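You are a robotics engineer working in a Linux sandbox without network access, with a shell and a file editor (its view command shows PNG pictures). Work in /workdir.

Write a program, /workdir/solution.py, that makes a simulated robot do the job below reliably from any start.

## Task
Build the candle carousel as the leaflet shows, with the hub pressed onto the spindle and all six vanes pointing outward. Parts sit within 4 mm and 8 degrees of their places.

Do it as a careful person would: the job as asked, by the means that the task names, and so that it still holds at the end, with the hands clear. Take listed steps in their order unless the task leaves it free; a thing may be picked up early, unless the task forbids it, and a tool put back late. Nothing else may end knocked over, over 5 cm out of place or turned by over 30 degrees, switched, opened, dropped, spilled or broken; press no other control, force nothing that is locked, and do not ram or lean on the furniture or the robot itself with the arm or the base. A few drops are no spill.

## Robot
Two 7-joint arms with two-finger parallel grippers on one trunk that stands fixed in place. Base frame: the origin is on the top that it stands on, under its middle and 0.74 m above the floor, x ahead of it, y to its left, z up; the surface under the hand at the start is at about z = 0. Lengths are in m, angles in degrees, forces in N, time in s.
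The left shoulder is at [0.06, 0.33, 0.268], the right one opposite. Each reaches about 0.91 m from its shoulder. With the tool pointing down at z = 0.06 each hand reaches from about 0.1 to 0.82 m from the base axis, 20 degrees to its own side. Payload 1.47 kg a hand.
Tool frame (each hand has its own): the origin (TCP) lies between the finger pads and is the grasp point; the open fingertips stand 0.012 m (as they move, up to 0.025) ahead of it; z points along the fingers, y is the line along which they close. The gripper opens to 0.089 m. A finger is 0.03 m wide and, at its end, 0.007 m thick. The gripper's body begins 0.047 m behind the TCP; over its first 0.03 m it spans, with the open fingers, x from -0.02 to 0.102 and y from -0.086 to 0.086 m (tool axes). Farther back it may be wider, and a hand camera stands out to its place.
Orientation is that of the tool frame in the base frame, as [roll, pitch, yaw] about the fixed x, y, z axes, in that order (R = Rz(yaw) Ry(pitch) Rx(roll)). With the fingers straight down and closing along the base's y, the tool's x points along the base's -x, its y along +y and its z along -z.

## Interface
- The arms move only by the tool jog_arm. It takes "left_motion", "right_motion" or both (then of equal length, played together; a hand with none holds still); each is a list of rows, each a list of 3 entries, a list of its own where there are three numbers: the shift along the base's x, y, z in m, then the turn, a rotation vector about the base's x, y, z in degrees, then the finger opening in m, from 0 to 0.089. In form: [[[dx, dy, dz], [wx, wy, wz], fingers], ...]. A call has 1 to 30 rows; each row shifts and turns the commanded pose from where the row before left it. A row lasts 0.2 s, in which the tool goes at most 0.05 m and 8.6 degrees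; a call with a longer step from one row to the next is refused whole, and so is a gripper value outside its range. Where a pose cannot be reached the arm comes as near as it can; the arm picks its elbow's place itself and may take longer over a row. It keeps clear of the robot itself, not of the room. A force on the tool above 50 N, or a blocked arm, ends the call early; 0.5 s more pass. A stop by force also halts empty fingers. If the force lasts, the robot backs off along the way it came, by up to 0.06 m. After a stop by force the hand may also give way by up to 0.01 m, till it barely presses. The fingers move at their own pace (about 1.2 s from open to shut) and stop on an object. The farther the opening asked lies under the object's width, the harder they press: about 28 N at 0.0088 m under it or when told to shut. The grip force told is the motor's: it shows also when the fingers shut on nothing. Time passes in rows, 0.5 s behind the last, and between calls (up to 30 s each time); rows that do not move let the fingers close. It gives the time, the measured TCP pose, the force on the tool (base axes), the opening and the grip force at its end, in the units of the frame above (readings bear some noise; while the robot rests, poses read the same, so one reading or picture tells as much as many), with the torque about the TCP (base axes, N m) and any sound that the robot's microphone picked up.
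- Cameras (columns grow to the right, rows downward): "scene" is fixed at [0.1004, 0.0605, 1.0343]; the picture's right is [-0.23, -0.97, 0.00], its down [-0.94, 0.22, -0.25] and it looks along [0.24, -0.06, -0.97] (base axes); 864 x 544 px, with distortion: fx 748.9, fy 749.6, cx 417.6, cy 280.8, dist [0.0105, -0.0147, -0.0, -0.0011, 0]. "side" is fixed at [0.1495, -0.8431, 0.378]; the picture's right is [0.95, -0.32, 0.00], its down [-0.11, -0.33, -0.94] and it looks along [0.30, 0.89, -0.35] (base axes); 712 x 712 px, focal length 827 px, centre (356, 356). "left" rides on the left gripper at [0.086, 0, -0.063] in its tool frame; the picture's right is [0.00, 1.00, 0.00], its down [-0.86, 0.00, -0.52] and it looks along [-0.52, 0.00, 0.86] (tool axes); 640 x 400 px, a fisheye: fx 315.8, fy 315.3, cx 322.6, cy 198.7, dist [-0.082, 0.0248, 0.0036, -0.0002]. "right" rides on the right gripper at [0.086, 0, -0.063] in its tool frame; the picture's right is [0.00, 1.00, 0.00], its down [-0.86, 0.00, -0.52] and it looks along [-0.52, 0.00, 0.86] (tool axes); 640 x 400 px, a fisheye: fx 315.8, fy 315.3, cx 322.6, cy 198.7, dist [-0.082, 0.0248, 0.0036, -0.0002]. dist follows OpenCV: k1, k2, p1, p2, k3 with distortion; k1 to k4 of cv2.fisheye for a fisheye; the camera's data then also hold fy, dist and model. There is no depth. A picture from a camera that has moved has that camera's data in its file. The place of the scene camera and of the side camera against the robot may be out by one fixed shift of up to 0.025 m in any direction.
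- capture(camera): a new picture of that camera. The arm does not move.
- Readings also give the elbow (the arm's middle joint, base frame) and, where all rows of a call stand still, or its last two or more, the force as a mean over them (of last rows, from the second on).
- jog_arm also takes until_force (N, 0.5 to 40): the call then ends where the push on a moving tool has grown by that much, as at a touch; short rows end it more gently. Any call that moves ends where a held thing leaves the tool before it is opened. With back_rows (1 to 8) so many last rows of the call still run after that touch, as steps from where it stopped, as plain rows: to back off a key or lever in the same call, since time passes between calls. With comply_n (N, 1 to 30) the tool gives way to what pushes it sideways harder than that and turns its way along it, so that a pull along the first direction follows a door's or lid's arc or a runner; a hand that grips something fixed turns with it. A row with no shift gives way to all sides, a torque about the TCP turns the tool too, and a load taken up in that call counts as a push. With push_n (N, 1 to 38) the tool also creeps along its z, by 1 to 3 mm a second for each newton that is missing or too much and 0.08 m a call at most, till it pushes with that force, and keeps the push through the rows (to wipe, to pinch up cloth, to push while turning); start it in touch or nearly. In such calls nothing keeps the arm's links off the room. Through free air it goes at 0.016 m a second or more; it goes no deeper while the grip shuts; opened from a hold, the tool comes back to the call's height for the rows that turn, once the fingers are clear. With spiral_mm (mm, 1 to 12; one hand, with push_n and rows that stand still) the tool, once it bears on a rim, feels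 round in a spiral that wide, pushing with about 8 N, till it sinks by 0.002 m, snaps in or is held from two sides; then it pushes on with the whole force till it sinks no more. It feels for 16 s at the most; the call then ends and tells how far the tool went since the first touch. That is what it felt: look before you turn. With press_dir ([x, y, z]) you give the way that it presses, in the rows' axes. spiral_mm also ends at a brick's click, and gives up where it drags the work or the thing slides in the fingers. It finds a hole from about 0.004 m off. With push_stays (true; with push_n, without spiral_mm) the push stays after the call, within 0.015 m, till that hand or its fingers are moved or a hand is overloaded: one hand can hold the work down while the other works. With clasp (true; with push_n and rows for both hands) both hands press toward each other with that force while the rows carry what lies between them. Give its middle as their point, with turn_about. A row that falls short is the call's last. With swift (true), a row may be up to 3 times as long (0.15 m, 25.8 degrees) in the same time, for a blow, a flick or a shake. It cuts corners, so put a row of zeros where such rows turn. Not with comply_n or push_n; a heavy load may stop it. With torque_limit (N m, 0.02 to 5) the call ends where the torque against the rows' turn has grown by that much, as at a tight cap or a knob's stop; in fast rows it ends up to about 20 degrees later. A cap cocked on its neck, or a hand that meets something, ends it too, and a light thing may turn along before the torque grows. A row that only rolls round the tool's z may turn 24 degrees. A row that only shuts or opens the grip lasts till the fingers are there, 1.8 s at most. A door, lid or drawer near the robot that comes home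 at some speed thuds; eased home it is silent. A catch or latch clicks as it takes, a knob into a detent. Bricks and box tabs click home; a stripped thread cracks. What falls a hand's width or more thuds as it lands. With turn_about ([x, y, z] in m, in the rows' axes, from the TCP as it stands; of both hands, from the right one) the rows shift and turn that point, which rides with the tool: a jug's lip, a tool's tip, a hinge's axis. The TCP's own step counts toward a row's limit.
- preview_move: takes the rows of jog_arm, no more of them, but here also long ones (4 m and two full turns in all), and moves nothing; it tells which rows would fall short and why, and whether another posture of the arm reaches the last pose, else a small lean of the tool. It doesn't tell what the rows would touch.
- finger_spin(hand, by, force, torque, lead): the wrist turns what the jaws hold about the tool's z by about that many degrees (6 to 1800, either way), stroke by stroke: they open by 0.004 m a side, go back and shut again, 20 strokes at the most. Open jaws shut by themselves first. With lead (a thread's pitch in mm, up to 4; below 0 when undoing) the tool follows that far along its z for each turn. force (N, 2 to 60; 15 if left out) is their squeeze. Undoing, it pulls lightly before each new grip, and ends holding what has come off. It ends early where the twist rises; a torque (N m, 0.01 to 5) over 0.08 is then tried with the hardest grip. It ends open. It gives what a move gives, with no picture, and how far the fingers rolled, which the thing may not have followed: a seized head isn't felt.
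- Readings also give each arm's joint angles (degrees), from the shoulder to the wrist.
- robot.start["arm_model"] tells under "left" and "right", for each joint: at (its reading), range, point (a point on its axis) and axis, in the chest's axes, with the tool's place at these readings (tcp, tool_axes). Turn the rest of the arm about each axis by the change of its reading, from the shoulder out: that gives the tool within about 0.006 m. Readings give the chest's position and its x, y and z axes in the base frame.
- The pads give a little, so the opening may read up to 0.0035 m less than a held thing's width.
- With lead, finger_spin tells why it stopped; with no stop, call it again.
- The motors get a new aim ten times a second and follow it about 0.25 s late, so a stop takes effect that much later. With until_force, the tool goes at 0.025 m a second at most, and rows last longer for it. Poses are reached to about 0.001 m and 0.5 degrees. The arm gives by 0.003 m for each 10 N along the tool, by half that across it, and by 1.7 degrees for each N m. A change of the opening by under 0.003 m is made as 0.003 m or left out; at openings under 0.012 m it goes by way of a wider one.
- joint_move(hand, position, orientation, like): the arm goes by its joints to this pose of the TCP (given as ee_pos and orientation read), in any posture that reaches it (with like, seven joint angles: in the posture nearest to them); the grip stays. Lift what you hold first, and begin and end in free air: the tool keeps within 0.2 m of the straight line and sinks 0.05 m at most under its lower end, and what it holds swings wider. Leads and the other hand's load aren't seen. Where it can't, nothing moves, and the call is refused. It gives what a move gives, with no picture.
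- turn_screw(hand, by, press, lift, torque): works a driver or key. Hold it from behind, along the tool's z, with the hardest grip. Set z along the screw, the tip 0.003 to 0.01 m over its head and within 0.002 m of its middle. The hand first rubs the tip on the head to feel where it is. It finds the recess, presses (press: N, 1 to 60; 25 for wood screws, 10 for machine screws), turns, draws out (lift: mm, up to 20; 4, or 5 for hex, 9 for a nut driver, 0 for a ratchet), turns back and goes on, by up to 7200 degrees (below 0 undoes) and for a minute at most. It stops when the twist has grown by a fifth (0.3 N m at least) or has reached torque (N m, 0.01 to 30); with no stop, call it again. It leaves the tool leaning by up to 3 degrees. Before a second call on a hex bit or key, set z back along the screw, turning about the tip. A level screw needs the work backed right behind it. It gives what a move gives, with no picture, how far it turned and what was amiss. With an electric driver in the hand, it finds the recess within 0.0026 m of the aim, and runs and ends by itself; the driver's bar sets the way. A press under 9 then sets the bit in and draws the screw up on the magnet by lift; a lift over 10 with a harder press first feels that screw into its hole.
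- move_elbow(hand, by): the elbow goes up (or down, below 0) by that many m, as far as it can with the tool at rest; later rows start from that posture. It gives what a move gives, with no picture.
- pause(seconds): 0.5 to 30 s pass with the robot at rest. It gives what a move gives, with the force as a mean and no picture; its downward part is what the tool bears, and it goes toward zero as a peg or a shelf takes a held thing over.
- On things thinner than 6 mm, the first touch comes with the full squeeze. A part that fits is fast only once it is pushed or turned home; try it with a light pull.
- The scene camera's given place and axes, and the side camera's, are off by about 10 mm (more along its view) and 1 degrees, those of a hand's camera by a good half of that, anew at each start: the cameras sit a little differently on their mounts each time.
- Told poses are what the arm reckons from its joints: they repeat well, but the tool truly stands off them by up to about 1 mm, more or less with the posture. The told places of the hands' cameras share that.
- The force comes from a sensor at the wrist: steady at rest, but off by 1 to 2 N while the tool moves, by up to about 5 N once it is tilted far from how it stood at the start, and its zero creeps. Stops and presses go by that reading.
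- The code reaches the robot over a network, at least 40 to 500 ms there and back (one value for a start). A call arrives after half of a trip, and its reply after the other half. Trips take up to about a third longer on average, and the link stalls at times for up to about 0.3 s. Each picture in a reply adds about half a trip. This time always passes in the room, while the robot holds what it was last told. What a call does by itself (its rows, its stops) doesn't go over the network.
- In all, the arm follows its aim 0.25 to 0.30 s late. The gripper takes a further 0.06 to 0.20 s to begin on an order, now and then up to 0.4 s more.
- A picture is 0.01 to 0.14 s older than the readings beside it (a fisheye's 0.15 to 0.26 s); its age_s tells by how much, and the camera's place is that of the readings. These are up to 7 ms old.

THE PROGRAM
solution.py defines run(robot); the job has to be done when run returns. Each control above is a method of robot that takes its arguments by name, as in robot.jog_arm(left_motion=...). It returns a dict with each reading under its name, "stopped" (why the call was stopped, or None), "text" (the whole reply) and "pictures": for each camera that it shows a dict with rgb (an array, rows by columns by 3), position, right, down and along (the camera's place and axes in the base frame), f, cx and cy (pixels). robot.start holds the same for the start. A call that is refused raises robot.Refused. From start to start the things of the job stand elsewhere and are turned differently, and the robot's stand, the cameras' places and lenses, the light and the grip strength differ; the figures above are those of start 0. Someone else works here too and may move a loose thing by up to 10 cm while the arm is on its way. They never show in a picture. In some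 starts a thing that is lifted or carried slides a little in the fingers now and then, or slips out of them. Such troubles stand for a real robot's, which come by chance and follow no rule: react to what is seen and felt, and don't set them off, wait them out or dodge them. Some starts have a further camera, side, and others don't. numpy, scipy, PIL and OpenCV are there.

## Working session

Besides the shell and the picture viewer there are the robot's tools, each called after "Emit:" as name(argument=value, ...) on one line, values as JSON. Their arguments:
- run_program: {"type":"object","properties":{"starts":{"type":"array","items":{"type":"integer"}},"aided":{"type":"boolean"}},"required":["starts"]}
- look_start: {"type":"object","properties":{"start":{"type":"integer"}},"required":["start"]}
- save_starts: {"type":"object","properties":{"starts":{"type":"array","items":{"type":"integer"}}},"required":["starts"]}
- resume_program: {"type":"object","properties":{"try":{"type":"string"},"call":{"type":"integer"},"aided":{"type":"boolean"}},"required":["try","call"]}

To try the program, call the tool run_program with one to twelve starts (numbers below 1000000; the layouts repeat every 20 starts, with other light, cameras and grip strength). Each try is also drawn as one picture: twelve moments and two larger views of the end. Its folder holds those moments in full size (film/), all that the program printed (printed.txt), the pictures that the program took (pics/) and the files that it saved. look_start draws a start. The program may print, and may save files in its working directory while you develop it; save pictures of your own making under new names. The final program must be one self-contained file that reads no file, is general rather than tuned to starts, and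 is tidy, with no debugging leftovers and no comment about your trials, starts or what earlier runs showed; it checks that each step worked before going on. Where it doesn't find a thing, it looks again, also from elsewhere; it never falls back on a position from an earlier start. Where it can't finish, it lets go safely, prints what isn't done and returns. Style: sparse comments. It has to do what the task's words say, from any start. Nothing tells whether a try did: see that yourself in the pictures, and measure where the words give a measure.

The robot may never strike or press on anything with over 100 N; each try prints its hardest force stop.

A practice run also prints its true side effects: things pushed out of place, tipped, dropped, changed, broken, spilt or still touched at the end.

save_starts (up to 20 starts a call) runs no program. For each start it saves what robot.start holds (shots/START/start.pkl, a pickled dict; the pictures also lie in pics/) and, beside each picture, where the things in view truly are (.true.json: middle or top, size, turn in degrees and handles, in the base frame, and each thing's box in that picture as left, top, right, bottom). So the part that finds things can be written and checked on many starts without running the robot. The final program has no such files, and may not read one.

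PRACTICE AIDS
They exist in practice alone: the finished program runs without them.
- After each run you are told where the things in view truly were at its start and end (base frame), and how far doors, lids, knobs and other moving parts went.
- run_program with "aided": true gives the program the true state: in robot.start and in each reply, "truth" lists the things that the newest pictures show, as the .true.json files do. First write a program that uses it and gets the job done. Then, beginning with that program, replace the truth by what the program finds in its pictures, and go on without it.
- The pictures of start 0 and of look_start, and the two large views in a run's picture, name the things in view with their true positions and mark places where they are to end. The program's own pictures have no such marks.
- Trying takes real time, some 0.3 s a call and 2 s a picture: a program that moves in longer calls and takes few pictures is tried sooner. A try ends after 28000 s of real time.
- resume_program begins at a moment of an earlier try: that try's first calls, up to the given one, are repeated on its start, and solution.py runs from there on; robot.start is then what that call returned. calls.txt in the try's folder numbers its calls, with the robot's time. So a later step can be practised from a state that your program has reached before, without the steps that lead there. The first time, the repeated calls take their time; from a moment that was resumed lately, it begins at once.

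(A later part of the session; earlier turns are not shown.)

View /workdir/v/s.png

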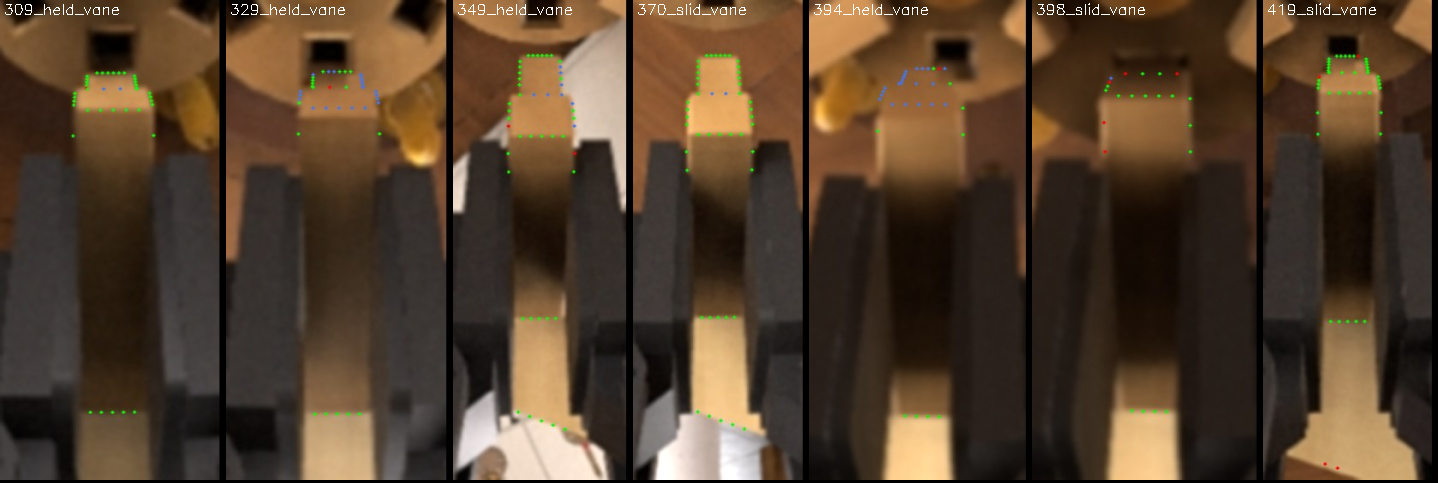

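```bash
cd /workdir; ls; ls src dev; wc -l src/*.py; cat src/a_core.py src/b_parts.py
```

```text
build.py
dev
moves.py
ov.py
pics
runs
shots
show.py
solution.py
src
start0
tr.sh
truth.py
v
dev:
a.txt
b.txt
core.py
core_v0.py
cover.py
dv.py
ed.py
exp1.py
exp2.py
fits
geo1.py
geo2.py
geo3.py
geo4.py
geo5.py
geo6.py
geo7.py
held.pkl
held_a.pkl
held_b.pkl
kit.py
left0.npy
left0_cam.npy
left0_tool.npy
lib0.py
mkshots.py
plan.py
replay.py
right0.npy
right0_cam.npy
right0_tool.npy
sc.py
shim.py
slides.py
src_013
src_015
survey.pkl
sway.py
t1.py
t10.py
t11.py
t12.py
t13.py
t14.py
t15.py
t16.py
t17.py
t18.py
t19.py
t2.py
t20.py
t3.py
t4.py
t5.py
t6.py
t7.py
t8.py
t9.py

src:
a_core.py
b_parts.py
c_vision.py
d_arm.py
e_world.py
f_job.py
  179 src/a_core.py
  223 src/b_parts.py
  199 src/c_vision.py
  129 src/d_arm.py
  144 src/e_world.py
  604 src/f_job.py
 1478 total
"""Builds the candle carousel: pillars, tree spindle, bridge, tapers, hub and vanes, in the leaflet's order."""
import cv2
import numpy as np
from scipy.spatial.transform import Rotation

MM = 0.001
X, Y, Z = np.eye(3)


# ---------------------------------------------------------------- geometry

def frame(at=(0, 0, 0), axes=None):
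    T = np.eye(4)
    T[:3, 3] = at
    if axes is not None:
        T[:3, :3] = axes
    return T


def turn(vector):
    """Rotation matrix of a rotation vector in degrees."""
    return cv2.Rodrigues(np.radians(np.asarray(vector, float)))[0]


def turn_of(axes):
    return Rotation.from_matrix(axes).as_rotvec(degrees=True)


def swing(a, b):
    """Rotation vector of the shortest turn from direction a to direction b."""
    axis = np.cross(a, b)
    return unit(axis) * np.degrees(np.arctan2(np.linalg.norm(axis), np.dot(a, b)))


def inverse(T):
    return frame(-T[:3, :3].T @ T[:3, 3], T[:3, :3].T)


def apply(T, points):
    return np.asarray(points) @ T[:3, :3].T + T[:3, 3]


def nudge(x):
    """Frame of a shift x[:3] in mm and a turn x[3:6] in degrees."""
    return frame(np.asarray(x[:3]) * MM, turn(x[3:6]))


def shifted(T, x):
    """T shifted (mm) and turned about its own origin (degrees), both in the base's axes."""
    return frame(T[:3, 3] + np.asarray(x[:3]) * MM, turn(x[3:6]) @ T[:3, :3])


def offset(A, B):
    """The shift and turn with which shifted takes A to B."""
    return np.r_[(B[:3, 3] - A[:3, 3]) / MM, turn_of(B[:3, :3] @ A[:3, :3].T)]


def spin(angle):
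    return frame(axes=turn(Z * angle))


def raised(T, height):
    return frame(Z * height) @ T


def unit(v):
    return v / np.maximum(np.linalg.norm(v, axis=-1, keepdims=True), 1e-12)


def wrap(angle, period=360.0):
    return (angle + period / 2) % period - period / 2


def heading(v):
    return float(np.degrees(np.arctan2(v[1], v[0])))


def level(angle):
    return np.array([np.cos(np.radians(angle)), np.sin(np.radians(angle)), 0.0])


def apart(A, B):
    return float(np.linalg.norm(A[:3, 3] - B[:3, 3]))


def lean(T):
    return float(np.linalg.norm(swing(T[:3, 2], Z)))


# ---------------------------------------------------------------- shapes (given in mm)
# An outline has rows of: point, step along the edge, outward direction, tone.
# A tone weighs how the inside differs from the outside: brighter, yellower, or either way in brightness.

BRIGHT, DARK = (1, 0, 0), (-1, 0, 0)
BRASS, WAX, PALE, WALNUT, RED = (0.8, 0.3, 0), (0, 0.55, 0.3), (0.1, 1.5, 0.25), (0, -1.2, 0.5), (0, -0.4, 0)
BIRCH, LIGHT_WOOD, EITHER = (0.3, 1.0, 0.3), (0.3, 0.8, 0.6), (0, 0, 1)


def outline(points, steps, outward, tone):
    return np.column_stack(np.broadcast_arrays(points * MM, steps * MM, outward, np.array(tone, float)))


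def circle(radius, z, at=(0, 0), count=24):
    a = np.arange(count) * 2 * np.pi / count
    return np.column_stack([np.cos(a), np.sin(a), 0 * a]) * radius + [*at, z]


def ring(radius, z, tone, at=(0, 0), count=24):
    out = circle(1, 0, count=count)
    return outline(circle(radius, z, at, count), np.cross(Z, out) * 2 * np.pi * radius / count, out, tone)


def line(a, b, outward, tone, count=6):
    a, b = np.array(a, float), np.array(b, float)
    share = (np.arange(count)[:, None] + 0.5) / count
    return outline(a + share * (b - a), (b - a) / count, np.array(outward, float), tone)


def flanks(eye, profile, tone, pitch=5.0):
    """Both silhouette lines of an upright turned shape with a profile of (z, radius) sections."""
    e, rows = eye / MM, []
    for (z0, r0), (z1, r1) in zip(profile, profile[1:]):
        reach = r0 + (r1 - r0) * (e[2] - z0) / (z1 - z0)
        half = np.degrees(np.arccos(np.clip(reach / np.hypot(e[0], e[1]), -1, 1)))
        for out in (level(heading(e) - half), level(heading(e) + half)):
            rows.append(line(out * r0 + Z * z0, out * r1 + Z * z1, out, tone, int(np.ceil((z1 - z0) / pitch))))
    return np.vstack(rows)


def arc(eye, radius, z, side, tone, count=8, width=65):
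    """The stretch of a circle that faces the eye (side 1) or faces away from it (side -1)."""
    out = side * np.array([level(heading(eye) + a) for a in np.linspace(-width, width, count)])
    return outline(out * radius + Z * z, np.cross(Z, out) * radius * np.radians(2 * width) / count, out, tone)


# A solid is convex and has rows of a normal and an offset, with normal . p + offset <= 0 inside.

def block(low, high):
    return np.column_stack([np.vstack([np.eye(3), -np.eye(3)]), np.r_[np.negative(high), low] * MM])


def post(low, high, at=(0, 0)):
    (z0, r0), (z1, r1) = low, high
    normals = circle(1, (r0 - r1) / (z1 - z0), count=14)
    sides = np.column_stack([normals, -(normals @ [*at, z0] + 0.974 * r0) * MM])
    return np.vstack([sides, [0, 0, 1, -z1 * MM], [0, 0, -1, z0 * MM]])


def placed(solids, T):
    back = inverse(T)
    return [solid @ back for solid in solids]


def hidden(eye, points, solids):
    """Which points lie behind one of the solids, seen from the eye."""
    out = np.zeros(len(points), bool)
    for solid in solids:
        start = solid[:, :3] @ eye + solid[:, 3] + 0.3 * MM
        rate = (points - eye) @ solid[:, :3].T
        cross = -start / np.where(np.abs(rate) < 1e-9, 1e-9, rate)
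        enter = np.where(rate <= -1e-9, cross, 0).max(axis=1)
        leave = np.where(rate > -1e-9, cross, 1).min(axis=1)
        out |= enter < np.minimum(leave, 1)
    return out


def balls(points, radius):
    """Rows of a centre and a radius: the room that a thing takes up."""
    return np.column_stack([points, np.full(len(points), radius)]) * MM


def probes(inside, outside, bright=0.0, yellow=0.0):
    """Rows of two points and the weights that scale the step in colour between them to about one."""
    inside, outside = np.broadcast_arrays(np.atleast_2d(inside), np.atleast_2d(outside))
    return np.column_stack([inside * MM, outside * MM, np.tile([bright, yellow], (len(inside), 1))])


def stem_probes(heights, offset, **step):
    return np.vstack([probes([0, 0, z], circle(offset, z, count=4), **step) for z in heights])


# ---------------------------------------------------------------- the hand and the parts

DOWN = np.diag([-1.0, 1.0, -1.0])
MOUNT = frame([0.0863, 0, -0.0631], turn(Y * -31.13) @ turn(Z * 90))


def fingertip(gap):
    """How far the fingertips stand ahead of the TCP at an opening, both in mm."""
    return np.sqrt(51 ** 2 - (gap / 2 - 10.5) ** 2) - 27.7


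def finger_outline(gap):
    tip, rows = fingertip(gap), []
    for s in (-1, 1):
        y = s * (gap / 2 + 0.2)
        rows += [line((-15, y, tip - 22), (-15, y, tip - 3), (0, -s, 0), DARK, 10),
                 line((-12, y, tip + 0.3), (12, y, tip + 0.3), (0, -s, 1), DARK, 10),
                 line((15, y + s * 3, tip - 0.15), (15, y + s * 6, tip - 0.15), Z, DARK, 4),
                 line((15, y + s * 7.1, tip - 9), (15, y + s * 7.1, tip - 1), Y * s, DARK, 6)]
    return np.vstack(rows)


def finger_solids(gap):
    tip, solids = fingertip(gap), []
    for s in (-1, 1):
        for width, inner, outer, end in ((15.5, -0.6, 8.5, tip + 1.5), (12, 0, 17, tip - 6), (19, 1, 26, -14), (19, 1, 50, -28)):
            low, high = sorted([s * (gap / 2 + inner), s * (gap / 2 + outer)])
            solids.append(block((-width, low, -80), (width, high, end)))
    return solids


def hand_boxes(gap):
    """Low and high corners of the boxes that hold the fingers, gripper, camera and wrist."""
    tip, h = fingertip(gap) + 1, gap / 2
    return np.array([[(-15, -h - 7, -22), (15, h + 7, tip)], [(-10, -h - 15, -22), (10, h + 15, tip - 8)],
                     [(-18, -h - 32, -40), (18, h + 32, -18)], [(-22, -h - 46, -77), (22, h + 46, -40)],
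                     [(-48, -58, -130), (48, 58, -77)], [(60, -20, -90), (104, 20, -45)],
                     [(30, -12, -135), (90, 12, -70)], [(-62, -62, -310), (62, 62, -130)]]) * MM


def hold(at, tilt=0.0, yaw=0.0):
    """A tool pose in a part's frame: the camera is on the part's -x side at yaw 0, and tilt lowers it."""
    return frame(np.array(at) * MM, turn(Z * yaw) @ turn(Y * -tilt) @ DOWN)


def lying(z, pitch=90.0):
    return frame(Z * z * MM, turn(Y * pitch))


class Kind:
    rack, plugs = [], []
    slides = [(0.6, 0.4, 0.02), (3, 5, 0.09)]


class Base(Kind):
    name, turns, cell = 'base', range(0, 180, 3), 3
    rests = [frame()]
    spread = (4, 4, 0.5, 0.1, 0.1, 3)
    top, hole, bearing, cup_rim = 22, 62, 32.5, 40
    cups = [level(a)[:2] * 82 for a in (45, 135, 225, 315)]
    edges = np.vstack([ring(102, 22, WALNUT, count=60), ring(8.1, 32.5, BRASS)]
                      + [ring(5.1, 22, DARK, (x, 0), 16) for x in (-62, 62)]
                      + [ring(r, z, BRASS, c) for c in cups for r, z in ((17.05, 25.6), (10.1, 40.1))])
    solids = [post((0, 102), (22, 102))] + [post((22, 10.1), (40, 10.1), c) for c in cups]
    room = np.vstack([balls(circle(90, 11, count=30), 12), balls(circle(62, 11, count=20), 11)]
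                     + [balls([[*c, 28]], 15) for c in cups])
    marks = np.vstack([probes(circle(13, 26, c, 6), circle(23, 22, c, 6), yellow=2) for c in cups]
                      + [probes(circle(5, 32, count=4), circle(16, 22, count=4), yellow=2)]
                      + [probes([x, 0, 22], circle(10, 22, (x, 0), 4), bright=-2) for x in (-62, 62)])

    @staticmethod
    def outline(eye):
        return Base.edges


class Pillar(Kind):
    name, turns, cell = 'pillar', [0], 2
    notch, depth, slack, squeeze = 15, 15, 5, 0
    rests = [frame(Z * 5 * MM)]
    spread = (4, 4, 0.4, 0.2, 0.2, 0)
    width, opening, symmetry = 18, 38, 15
    holds = [hold((0, 0, 157))]
    shaft = [(41, 7.0), (52, 7.6), (68, 8.4), (85, 7.9), (100, 7.4), (116, 6.95), (130, 6.8)]
    solids = [post((0, 4.6), (15, 4.6)), post((15, 9), (35, 9)), post((35, 6.8), (137, 6.8)),
              post((137, 9), (160, 9)), post((160, 3.8), (174, 3.4))]
    room = balls([[0, 0, z] for z in range(6, 172, 11)], 9)
    marks = stem_probes(range(35, 166, 13), 17, yellow=6)

    @staticmethod
    def outline(eye):
        return np.vstack([flanks(eye, [(16, 9), (34, 9)], PALE), flanks(eye, Pillar.shaft, PALE, 8),
                          flanks(eye, [(138, 9), (159, 9)], PALE, 3), flanks(eye, [(161, 3.95), (171, 3.95), (177, 2.3)], PALE, 3),
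                          arc(eye, 9, 15, 1, PALE), arc(eye, 9, 160, -1, PALE, 10), arc(eye, 9, 160, 1, EITHER),
                          arc(eye, 2.3, 177.3, -1, PALE, 4)])


class Taper(Kind):
    name, turns, cell = 'taper', [0], 2
    notch, depth, slack, squeeze = 15, 18, 2, 9
    rests = [frame(Z * 4 * MM)]
    spread = (4, 4, 0.4, 0.3, 0.3, 0)
    width, opening, symmetry = 14, 32, 15
    holds = [hold((0, 0, 67), tilt) for tilt in (10, 20, 30)]
    solids = [post((0, 6.8), (68, 6.8)), post((68, 6.8), (79, 2.5))]
    rack = [post((-5, 30), (16, 30))]
    slides = Kind.slides[:1]
    room = balls([[0, 0, z] for z in range(6, 82, 9)], 7)
    marks = stem_probes(range(30, 75, 8), 14, yellow=1.5)

    @staticmethod
    def outline(eye):
        return np.vstack([flanks(eye, [(2, 6.75), (14, 6.95), (66, 6.95), (75, 5.6), (79.5, 2.4)], WAX, 3.5),
                          arc(eye, 6.4, 0.9, 1, WAX, 10), arc(eye, 2, 79.9, -1, WAX, 4)])


class Spindle(Kind):
    name, turns, cell = 'spindle', [0], 2
    notch, depth, slack, squeeze = 15, 26.5, 5, 0
    rests = [frame(Z * 4 * MM)]
    spread = (4, 4, 0.4, 0.3, 0.3, 0)
    width, opening, symmetry = 5, 30, 15
    length = 220
    holds = [hold((0, 0, 196))]
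    solids = [post((29, 44), (35, 44)), post((108, 7.7), (132, 7.7)), post((35, 2.5), (219, 2.5))]
    trees = [post((35, 42), (95, 28))]
    room = np.vstack([balls(circle(36, 34, count=14), 9), balls(circle(27, 58, count=8), 14), balls(circle(27, 82, count=8), 10),
                      balls([[0, 0, z] for z in (112, 128)], 9), balls([[0, 0, z] for z in (3, 15, *range(140, 220, 7))], 4)])
    marks = np.vstack([probes(circle(40, 35, count=16), circle(50, 35, count=16), bright=2, yellow=2),
                       stem_probes((112, 120, 128), 15, yellow=-1.5)])

    @staticmethod
    def outline(eye):
        return np.vstack([arc(eye, 44.7, 30.5, 1, BRIGHT, 20, 80), arc(eye, 44.7, 34, -1, BRIGHT, 20, 80),
                          flanks(eye, [(110, 8), (130, 8)], RED, 2),
                          arc(eye, 7, 108, 1, RED), arc(eye, 7, 132, -1, RED),
                          flanks(eye, [(170, 2.4), (218, 2.4)], EITHER, 4), arc(eye, 2, 219.5, -1, EITHER, 3)])


class Bridge(Kind):
    name, turns, cell = 'bridge', range(0, 180, 3), 2
    notch, depth, slack, squeeze = 180, 60, 5, 0
    rests = [frame()]
    spread = (4, 4, 0.4, 0.2, 0.2, 4)
    width, opening, symmetry = 22, 44, 180
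    holds = [hold((-32, 0, 26))]
    edges = np.vstack([ring(4, 12, DARK, (x, 0), 20) for x in (-62, 62)] + [ring(2.5, 12, DARK, count=16)]
                      + [line((-74, 11 * s, 12), (74, 11 * s, 12), Y * s, WALNUT, 20) for s in (-1, 1)]
                      + [line((76 * s, -9, 12), (76 * s, 9, 12), X * s, WALNUT, 4) for s in (-1, 1)])
    solids = [block((-76, -11, 0), (76, 11, 12))]
    plugs = [post((9, 5.5), (14, 5.5), (x, 0)) for x in (-62, 0, 62)]
    room = balls([[x, y, 6] for x in range(-70, 71, 10) for y in (-5, 5)], 7)
    marks = np.vstack([probes([x, 0, 12], [[x - 9, 0, 12], [x + 9, 0, 12], [x, 7, 12], [x, -7, 12]], bright=-2.5) for x in (-62, 0, 62)]
                      + [probes([x, 5 * s, 12], [x, 20 * s, 6], yellow=-7) for x in (-70, -45, -20, 20, 45, 70) for s in (-1, 1)])

    @staticmethod
    def outline(eye):
        return Bridge.edges


class Hub(Kind):
    name, turns, cell = 'hub', range(0, 60, 6), 2
    notch, depth, slack, squeeze = 60, 23, 5, 0
    rests = [frame()]
    spread = (4, 4, 0.4, 0.2, 0.2, 6)
    width, opening, symmetry = 56, 80, 60
    top, socket = 24, 19
    holds = [hold((0, 0, 24), 0, yaw) for yaw in (0, 20, 40)]
    edges = np.vstack([ring(28.05, 24, BRIGHT, count=48)]
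                      + [line(c + 3.7 * u - 2.6 * v, c + 3.7 * u + 2.6 * v, u, DARK, 3)
                         for a in range(0, 360, 60) for c in [level(a) * 19 + Z * 23.3]
                         for b in range(a, a + 360, 90) for u, v in [(level(b), level(b + 90))]])
    solids = [post((0, 28), (23.2, 28)), post((24, 8.5), (33, 8.5)), post((33, 8.5), (41, 4))]
    room = np.vstack([balls(circle(17, 12, count=10), 13), balls([[0, 0, 32]], 9)])
    marks = np.vstack([probes(circle(19, 23, count=6), circle(19, 24, count=12)[1::2], bright=-1.5),
                       probes(circle(19, 23, count=6), circle(26, 24, count=6), bright=-1.5),
                       probes(circle(24, 24, count=12)[1::2], circle(44, 12, count=12)[1::2], bright=2.5),
                       probes([0, 0, 30], circle(19, 24, count=12)[1::4], yellow=3)])

    @staticmethod
    def outline(eye):
        return Hub.edges


class Vane(Kind):
    """Its frame lies on the peg's axis under the stem, with x toward the blade's tip."""
    name, turns, cell = 'vane', range(0, 360, 5), 3
    notch, depth, slack, squeeze = 360, 15, 5, 0
    rests = [frame(Z * 28 * MM, turn(Y * 2.5))]
    spread = (4, 4, 1, 1.5, 1.5, 4)
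    width, opening, symmetry = 10, 23, 360
    holds = [hold((18.5, 0, 25.9)), hold((21, 0, 27.5), -10), hold((24.3, 0, 28.5), -20)]
    blade = frame(Z * 5.5 * MM, turn(X * 25))
    solids = [block((-4.5, -5, 0), (41.5, 5, 11))] + placed([block((37, -9, -1), (95, 9, 1))], blade)
    rack = [post((-28, 30), (0, 30))]
    room = np.vstack([balls([[x, 0, 5.5] for x in range(0, 42, 8)], 6), balls([[0, 0, -4], [0, 0, -11]], 4.5),
                      balls(apply(blade, np.array([[48, 0, 0], [62, 7, 0], [62, -7, 0], [76, 11, 0], [76, -11, 0],
                                                   [88, 14, 0], [88, 0, 0], [88, -14, 0]]) * MM) / MM, 8)])
    marks = np.vstack([probes([x, 0, 11], [[x, -15, 9], [x, 15, 9]], bright=2) for x in (0, 10, 20, 30)]
                      + [probes([0, 0, 11], [-15, 0, 9], bright=2)]
                      + [probes([x, s * (w - 5), 5.5 + s * 0.45 * (w - 5)], [x, s * (w + 7), 5.5 + s * 0.45 * w], bright=1.6)
                         for x, w in ((50, 11.5), (65, 14.5), (78, 17), (88, 19)) for s in (-1, 1)]
                      + [probes([91, y, 5.5 + 0.45 * y], [102, y, 5.5 + 0.45 * y], bright=1.6) for y in (-10, 0, 10)])

    @staticmethod
    def outline(eye):
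        e, across, up = eye / MM, Vane.blade[:3, 1], Vane.blade[:3, 2]
        behind, rows = e[0] < -4.5, []
        for s in (-1, 1):
            z = 0 if s * e[1] > 5 else 11
            rows.append(line((-3, 5.05 * s, z), (34, 5.05 * s, z), Y * s + Z * (z - 5.5) / 5.5, LIGHT_WOOD, 10))
            face = Z * 5.5 + up * (-0.9 if s * (e - X * 65) @ across > 16 else 0.9)
            rows.append(line(face + X * 39 + across * s * 10.1, face + X * 89 + across * s * 21.6, across * s, LIGHT_WOOD, 14))
            if behind and s * e[1] < 5:
                rows += [line((-4.5, 5 * s, 1.5), (-4.5, 5 * s, 9.5), Y * s, BIRCH, 4),
                         line((-3.5, 3.55 * s, -13), (-3.5, 3.55 * s, -3.5), Y * s, BIRCH, 5)]
        face = Z * 5.5 + up * (-0.9 if e[0] > 96 else 0.9)
        rows += [line(face + X * 96.1 - across * 17, face + X * 96.1 + across * 17, X, LIGHT_WOOD, 10),
                 line((-4.5, -4, 11), (-4.5, 4, 11), -X, EITHER if behind else LIGHT_WOOD, 5), line((41.5, -4, 11), (41.5, 4, 11), X, EITHER, 5)]
        if behind:
            rows += [line((-4.5, -4.5, 0), (-4.5, 4.5, 0), -X, LIGHT_WOOD, 4), line((-3.5, -2.5, -14.1), (-3.5, 2.5, -14.1), -X, BIRCH, 6)]
        return np.vstack(rows)
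```

```bash
cd /workdir; cat src/c_vision.py src/d_arm.py
```

```text
# ---------------------------------------------------------------- pictures

class Shot:
    """A hand camera's picture with its lens, the poses that the robot told and the fingers' opening."""

    def __init__(self, picture, reading, gap):
        raw = picture['rgb'].astype(np.float32)
        self.rgb = cv2.GaussianBlur(raw, (0, 0), 0.6)
        logs = np.log(cv2.GaussianBlur(raw, (0, 0), 1.0) + 6)
        self.tones = np.dstack([logs[..., :2].mean(axis=2), logs @ np.float32([-1, 2, -1])])
        self.focal = np.array([picture['f'], picture.get('fy', picture['f'])])
        self.centre = np.array([picture['cx'], picture['cy']])
        self.dist = np.asarray(picture['dist'], float)
        axes = np.column_stack([picture['right'], picture['down'], picture['along']])
        self.told = frame(picture['position'], Rotation.from_matrix(axes).as_matrix())
        self.reading, self.gap = reading, gap

    def correct(self, told_mount, fix):
        self.tool = self.told @ inverse(told_mount)
        self.fingers = placed(finger_solids(self.gap), self.tool)
        self.pose = self.tool @ MOUNT @ fix
        self.view = inverse(self.pose)

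    def project(self, points):
        """Pixels of points given in the camera's frame."""
        across = np.maximum(np.hypot(points[..., 0], points[..., 1]), 1e-9)
        a = np.arctan2(across, points[..., 2])
        b, k = a * a, self.dist
        scale = a * (1 + b * (k[0] + b * (k[1] + b * (k[2] + b * k[3])))) / across
        return points[..., :2] * scale[..., None] * self.focal + self.centre

    def covers(self, pixels, margin=4):
        height, width = self.rgb.shape[:2]
        u, v = pixels[..., 0], pixels[..., 1]
        return ((u > margin) & (u < width - 1 - margin) & (v > margin) & (v < height - 1 - margin)
                & (np.linalg.norm(pixels - self.centre, axis=-1) < 0.485 * width - margin))

    @staticmethod
    def sample(image, pixels):
        pixels = pixels.astype(np.float32)
        return cv2.remap(image, pixels[..., 0], pixels[..., 1], cv2.INTER_LINEAR, borderMode=cv2.BORDER_REPLICATE)

    def layer(self, grid, z, image):
        """The picture laid onto a grid at one height; not a number where it shows nothing of it."""
        points = grid + Z * z
        pixels = self.project(apply(self.view, points))
        sparse = points[::3, ::3]
        behind = hidden(self.pose[:3, 3], sparse.reshape(-1, 3), self.fingers).reshape(sparse.shape[:2])
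        behind = behind.repeat(3, 0).repeat(3, 1)[:grid.shape[0], :grid.shape[1]]
        out = self.sample(image, pixels)
        out[behind | ~self.covers(pixels)] = np.nan
        return out

    def trace(self, rows, T):
        """Pixels, steps along the edge and outward normals of an outline whose frame is T in the camera's."""
        at = self.project(apply(T, rows[:, :3]))
        along = self.project(apply(T, rows[:, :3] + 0.1 * rows[:, 3:6])) - at
        out = self.project(apply(T, rows[:, :3] + 1e-4 * rows[:, 6:9])) - at
        normal = unit(along)[:, ::-1] * [1, -1]
        span = np.clip(4 * np.linalg.norm(along, axis=1, keepdims=True), 1.0, 3.5)
        return at, unit(along) * span, normal * np.where(np.sum(normal * out, axis=1) < 0, -1, 1)[:, None]

    def slopes(self, at, along, normal, tone, reach):
        """Offsets along each normal, and how steeply the colour falls there as the tone asks."""
        steps = np.arange(-reach - 1.5, reach + 1.6, 0.5)
        path = at[:, None] + steps[:, None] * normal[:, None]
        colour = sum(self.sample(self.rgb, path + k * along[:, None]) for k in (-1, -0.5, 0, 0.5, 1)) / 5
        mean = colour.mean(axis=1, keepdims=True) + 12
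        fall = colour[:, :-4] - colour[:, 4:]
        bright, yellow = fall.sum(axis=2) / mean.sum(axis=2), (fall / mean) @ [-1, 2, -1]
        return steps[2:-2], tone[:, :1] * bright + tone[:, 1:2] * yellow + tone[:, 2:] * np.abs(bright)

    def edges(self, at, along, normal, tone, reach):
        """Offset and contrast of the best edge within reach along each normal."""
        steps, slope = self.slopes(at, along, normal, tone, reach)
        steps, before, middle, after = steps[1:-1], slope[:, :-2], slope[:, 1:-1], slope[:, 2:]
        peaks = np.where((middle >= before) & (middle > after) & (middle > 0), middle, 0)
        best = np.argmax(peaks * np.exp(-0.7 * (steps / reach) ** 2), axis=1)
        i = np.arange(len(at)), best
        bend = np.minimum(before[i] - 2 * middle[i] + after[i], -1e-6)
        return steps[best] + np.clip(0.25 * (before[i] - after[i]) / bend, -0.5, 0.5), peaks[i]


class Fit:
    """Robust least-squares match of outlines to pictures.

    A view is (shot, place, shape, solids): place(x) is the shape's frame in the camera's, shape(eye) is its
    outline and the solids, in its frame, may hide it. x has a prior about zero; a spread of zero fixes it.
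    """

    def __init__(self, views, spread, start=None, reaches=(6, 4, 2.5, 2)):
        self.views, spread = views, np.asarray(spread, float)
        self.x = np.zeros(len(spread)) if start is None else np.array(start, float)
        free = np.flatnonzero(spread)
        # The last unknown lets all edges lie a little out or in, as blur and shading make them.
        prior = np.diag(np.r_[spread[free], 0.15] ** -2.0)
        self.error = spread.copy()
        for reach in reaches:
            self.marks = [self.measure(view, reach) for view in views]
            trust = np.concatenate([mark[3] for mark in self.marks])
            miss = self.misses(self.x)
            slopes = np.column_stack([(self.misses(self.x + 0.01 * e) - miss) / 0.01 for e in np.eye(len(spread))[free]]
                                     + [np.ones(len(miss))])
            step = np.zeros(len(prior))
            for width in np.array([1.0, 0.7, 0.5, 0.45, 0.45, 0.45]) * reach:
                weight = 2.5 * trust / (1 + ((miss + slopes @ step) / width) ** 2) ** 2
                normal = slopes.T @ (slopes * weight[:, None]) + prior
                step = -np.linalg.solve(normal, slopes.T @ (weight * miss) + prior @ np.r_[self.x[free], 0])
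            self.x[free] += step[:-1]
            self.error[free] = np.sqrt(np.diag(np.linalg.inv(normal)))[:-1]
        self.good = (np.abs(miss + slopes @ step) < 1.0) & (trust > 0.3)
        self.count, self.faults = int(self.good.sum()), int((~self.good).sum())
        self.score = self.count / max(len(self.good), 20)

    def measure(self, view, reach):
        shot, place, shape, solids = view
        T = place(self.x)
        eye = inverse(T)[:3, 3]
        rows = shape(eye)
        at, along, normal = shot.trace(rows, T)
        seen = np.flatnonzero(shot.covers(at) & ~hidden(eye, rows[:, :3], solids))
        if not len(seen):
            return rows[seen, :3], at[seen], normal[seen], np.zeros(0)
        offset, contrast = shot.edges(at[seen], along[seen], normal[seen], rows[seen, 9:], reach)
        return rows[seen, :3], at[seen] + offset[:, None] * normal[seen], normal[seen], np.clip((contrast - 0.03) / 0.12, 0, 1)

    def misses(self, x):
        return np.concatenate([np.sum((shot.project(apply(place(x), points)) - found) * normal, axis=1)
                               for (shot, place, _, _), (points, found, normal, _) in zip(self.views, self.marks)])


def likeliest(shot, rows, frames, count=3):
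    """Indices of the frames (in the camera's) at which an outline best lies on the picture's edges."""
    scores = []
    for T in frames:
        at, _, normal = shot.trace(rows, T)
        ends = shot.sample(shot.tones, np.stack([at - 2.5 * normal, at + 2.5 * normal], axis=1))
        fall = ends[:, 0] - ends[:, 1]
        slope = np.sum(fall * rows[:, 9:11], axis=1) + rows[:, 11] * np.abs(fall[:, 0])
        scores.append(np.mean(np.clip(slope, -0.1, 0.35) * shot.covers(at)))
    return np.argsort(scores)[::-1][:count]


def agreement(step):
    return np.clip(np.minimum(step, 4 - step), -0.5, 1)


def resemblance(shots, kind, poses):
    """How well the pictures show a part at each of many poses."""
    points = np.array([apply(T, kind.marks[:, :6].reshape(-1, 3)) for T in poses])
    total, seen = 0, 0
    for shot in shots:
        pixels = shot.project(apply(shot.view, points))
        tones = shot.sample(shot.tones, pixels)
        step = np.sum((tones[:, ::2] - tones[:, 1::2]) * kind.marks[:, 6:], axis=2)
        shown = shot.covers(pixels) & ~hidden(shot.pose[:3, 3], points.reshape(-1, 3), shot.fingers).reshape(len(poses), -1)
        valid = shown[:, ::2] & shown[:, 1::2]
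        total, seen = total + np.sum(agreement(step) * valid, axis=1), seen + valid.sum(axis=1)
    return total / np.maximum(seen, 0.85 * min(len(shots), 2) * len(kind.marks))


def search(shots, kind, rest, turns, low, high, count=8, cell=2 * MM):
    """The best-scoring places of a part that rests in a given way between two corners of the table."""
    pad = int(np.ceil(np.abs(apply(rest, kind.marks[:, :6].reshape(-1, 3))[:, :2]).max() * 1.42 / cell)) + 1
    size = np.ceil((np.array(high) - low) / cell).astype(int)
    xs, ys = (low[k] + cell * np.arange(-pad, size[k] + pad) for k in (0, 1))
    grid = np.stack(np.broadcast_arrays(xs[:, None], ys[None], 0.0), axis=-1)
    layers = {}

    def window(k, point, weights):
        key = k, round(point[2] / cell)
        if key not in layers:
            layers[key] = shots[k].layer(grid, key[1] * cell, shots[k].tones)
        if key + weights not in layers:
            layers[key + weights] = layers[key] @ np.float32(weights)
        i, j = pad + np.round(point[:2] / cell).astype(int)
        return layers[key + weights][i:i + size[0], j:j + size[1]]

    best, best_turn = np.full(size, -1, np.float32), np.zeros(size)
    for angle in turns:
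        T = spin(angle) @ rest
        total, seen = np.zeros(size, np.float32), np.zeros(size, np.float32)
        for inside, outside, weights in zip(apply(T, kind.marks[:, :3]), apply(T, kind.marks[:, 3:6]), kind.marks[:, 6:]):
            for k in range(len(shots)):
                step = window(k, inside, tuple(weights)) - window(k, outside, tuple(weights))
                valid = step == step
                np.add(total, agreement(step), out=total, where=valid)
                seen += valid
        score = total / np.maximum(seen, 0.85 * min(len(shots), 2) * len(kind.marks))
        best_turn[score > best] = angle
        best = np.maximum(best, score)
    found = []
    for _ in range(count):
        i, j = np.unravel_index(np.argmax(best), best.shape)
        found.append((float(best[i, j]), frame(grid[i + pad, j + pad]) @ spin(best_turn[i, j]) @ rest))
        best[max(i - 10, 0):i + 11, max(j - 10, 0):j + 11] = -1
    return found


# ---------------------------------------------------------------- the arms

class Trouble(Exception):
    """A move or a step did not go as planned."""


def split(T):
    """A tool's turn as its lean from straight down (a rotation vector) and its yaw."""
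    tilt = swing(-Z, T[:3, 2])
    return tilt, heading(turn(-tilt) @ -T[:3, 0])


def tool_at(position, yaw, tilt=(0, 0, 0)):
    return frame(position, turn(tilt) @ turn(Z * yaw) @ DOWN)


def viewpoint(target, distance, yaw, slope):
    """The tool pose whose camera looks at a target along a heading, sloping so far from straight down."""
    axes = turn(Z * yaw) @ turn(Y * (22 - slope)) @ DOWN
    return frame(target - distance * turn(Z * yaw) @ turn(Y * -slope) @ -Z - axes @ MOUNT[:3, 3], axes)


class Arm:
    def __init__(self, robot, side):
        self.robot, self.side, self.sign = robot, side, 1 if side == 'left' else -1
        self.shoulder = np.array([0.06, 0.33 * self.sign, 0.268])
        self.home = tool_at([0.39, 0.48 * self.sign, 0.36], 130 * self.sign)
        self.told_mount, self.fix, self.slack, self.calibrated = MOUNT, frame(), np.zeros(6), False
        self.load, self.grip, self.taken, self.heard = None, None, None, ''
        self.read(robot.start)
        self.opening, self.aim = min(self.gap, 89), self.reading

    def read(self, reply):
        axes = Rotation.from_euler('xyz', reply[self.side + '_orientation'], degrees=True).as_matrix()
        self.reading = frame(reply[self.side + '_ee_pos'], axes)
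        self.gap = reply[self.side + '_finger_gap'] / MM
        self.force = np.array(reply[self.side + '_wrist_force'])
        self.joints = reply[self.side + '_joint angles']
        self.heard += str(reply.get('heard') or '')

    @property
    def pose(self):
        return shifted(self.reading, self.slack)

    def look(self):
        shot = Shot(self.robot.capture(camera=self.side)['pictures'][self.side], self.reading, self.gap)
        shot.correct(self.told_mount, self.fix)
        self.slack = offset(self.reading, shot.tool)
        return shot

    def wrist(self, T):
        return apply(T, Z * -0.247) - self.shoulder

    def twist(self, T):
        """About how far the last joint is wound, from 0 to 360 degrees."""
        return self.sign * (split(T)[1] - heading(self.wrist(T))) % 360

    def strain(self, T):
        """Zero for an easy pose, one at the edge of the arm's reach."""
        reach = np.linalg.norm(self.wrist(T))
        return max(0, (0.30 - reach) / 0.07, (reach - 0.58) / 0.08, (abs(self.twist(T) - 180) - 120) / 46)

    def between(self, A, B, step=0.04):
        """Poses from A to B, with the hand turning the way that its last joint allows."""
        (tilt_a, yaw_a), (tilt_b, yaw_b) = split(A), split(B)
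        yaw = wrap(yaw_b - yaw_a)
        if abs(yaw) > 25:
            yaw = self.sign * (self.twist(B) - self.twist(A)) + wrap(heading(self.wrist(B)) - heading(self.wrist(A)))
        count = int(np.ceil(max(apart(A, B) / step, np.hypot(yaw, np.linalg.norm(tilt_b - tilt_a)) / 8, 1)))
        return [tool_at(A[:3, 3] + s * (B[:3, 3] - A[:3, 3]), yaw_a + s * yaw, tilt_a + s * (tilt_b - tilt_a))
                for s in np.arange(1, count + 1) / count]

    def path(self, keys):
        return [T for A, B in zip(keys, keys[1:]) if np.abs(offset(A, B)).max() > 0.1 for T in self.between(A, B) + [B]]

    def rows(self, poses):
        goals = [shifted(T, -self.slack) for T in poses]
        return [[(B[:3, 3] - A[:3, 3]).tolist(), turn_of(B[:3, :3] @ A[:3, :3].T).tolist(), float(self.opening * MM)]
                for A, B in zip([self.aim] + goals, goals)]

    def reaches(self, keys):
        """Whether the arm could go on from its present posture through these poses."""
        poses = self.path(keys) or keys
        rows = self.rows(poses[::-int(np.ceil(len(poses) / 30))][::-1])
        return 'fall short' not in self.robot.preview_move(**{self.side + '_motion': rows})['text']

    def play(self, poses, **options):
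        """Goes through the poses; true if a force that was asked for ended the move."""
        rows = self.rows(poses)
        for first in range(0, len(rows), 30):
            reply = self.robot.jog_arm(**{self.side + '_motion': rows[first:first + 30]}, **options)
            self.read(reply)
            goal = shifted(poses[:first + 30][-1], -self.slack)
            miss = offset(goal, self.reading)
            if reply['stopped'] or 'out of reach' in reply['text'] and np.abs(miss).max() > 2:
                self.aim = self.reading
                if 'as much as was asked' in (reply['stopped'] or ''):
                    return True
                raise Trouble(reply['stopped'] or f'the {self.side} arm fell short')
        # The arm rests a little off its aim each time, so only part of a small miss is corrected.
        share = 0 if options or np.linalg.norm(self.force) > 2.5 else 0.4 if np.abs(miss).max() < 1.8 else 1
        self.aim = shifted(goal, share * miss)
        return False

    @property
    def aimed(self):
        return shifted(self.aim, self.slack)

    def go(self, goal, step=0.04):
        self.play(self.between(self.aimed, goal, step) + [goal])

    def feel(self, goal, force, step=1.5 * MM):
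        return self.play(self.between(self.aimed, goal, step), until_force=force)

    def open(self, opening):
        self.opening = opening
        self.play([self.aimed])

    def wait(self, seconds):
        self.read(self.robot.pause(seconds=seconds))

    def grips(self, kind):
        return max(kind.width - 4, kind.squeeze + 0.7) < self.gap < kind.width + 1.5

    def lift_elbow(self):
        if abs(self.joints[2]) > 35:
            self.read(self.robot.move_elbow(hand=self.side, by=0.3))
```

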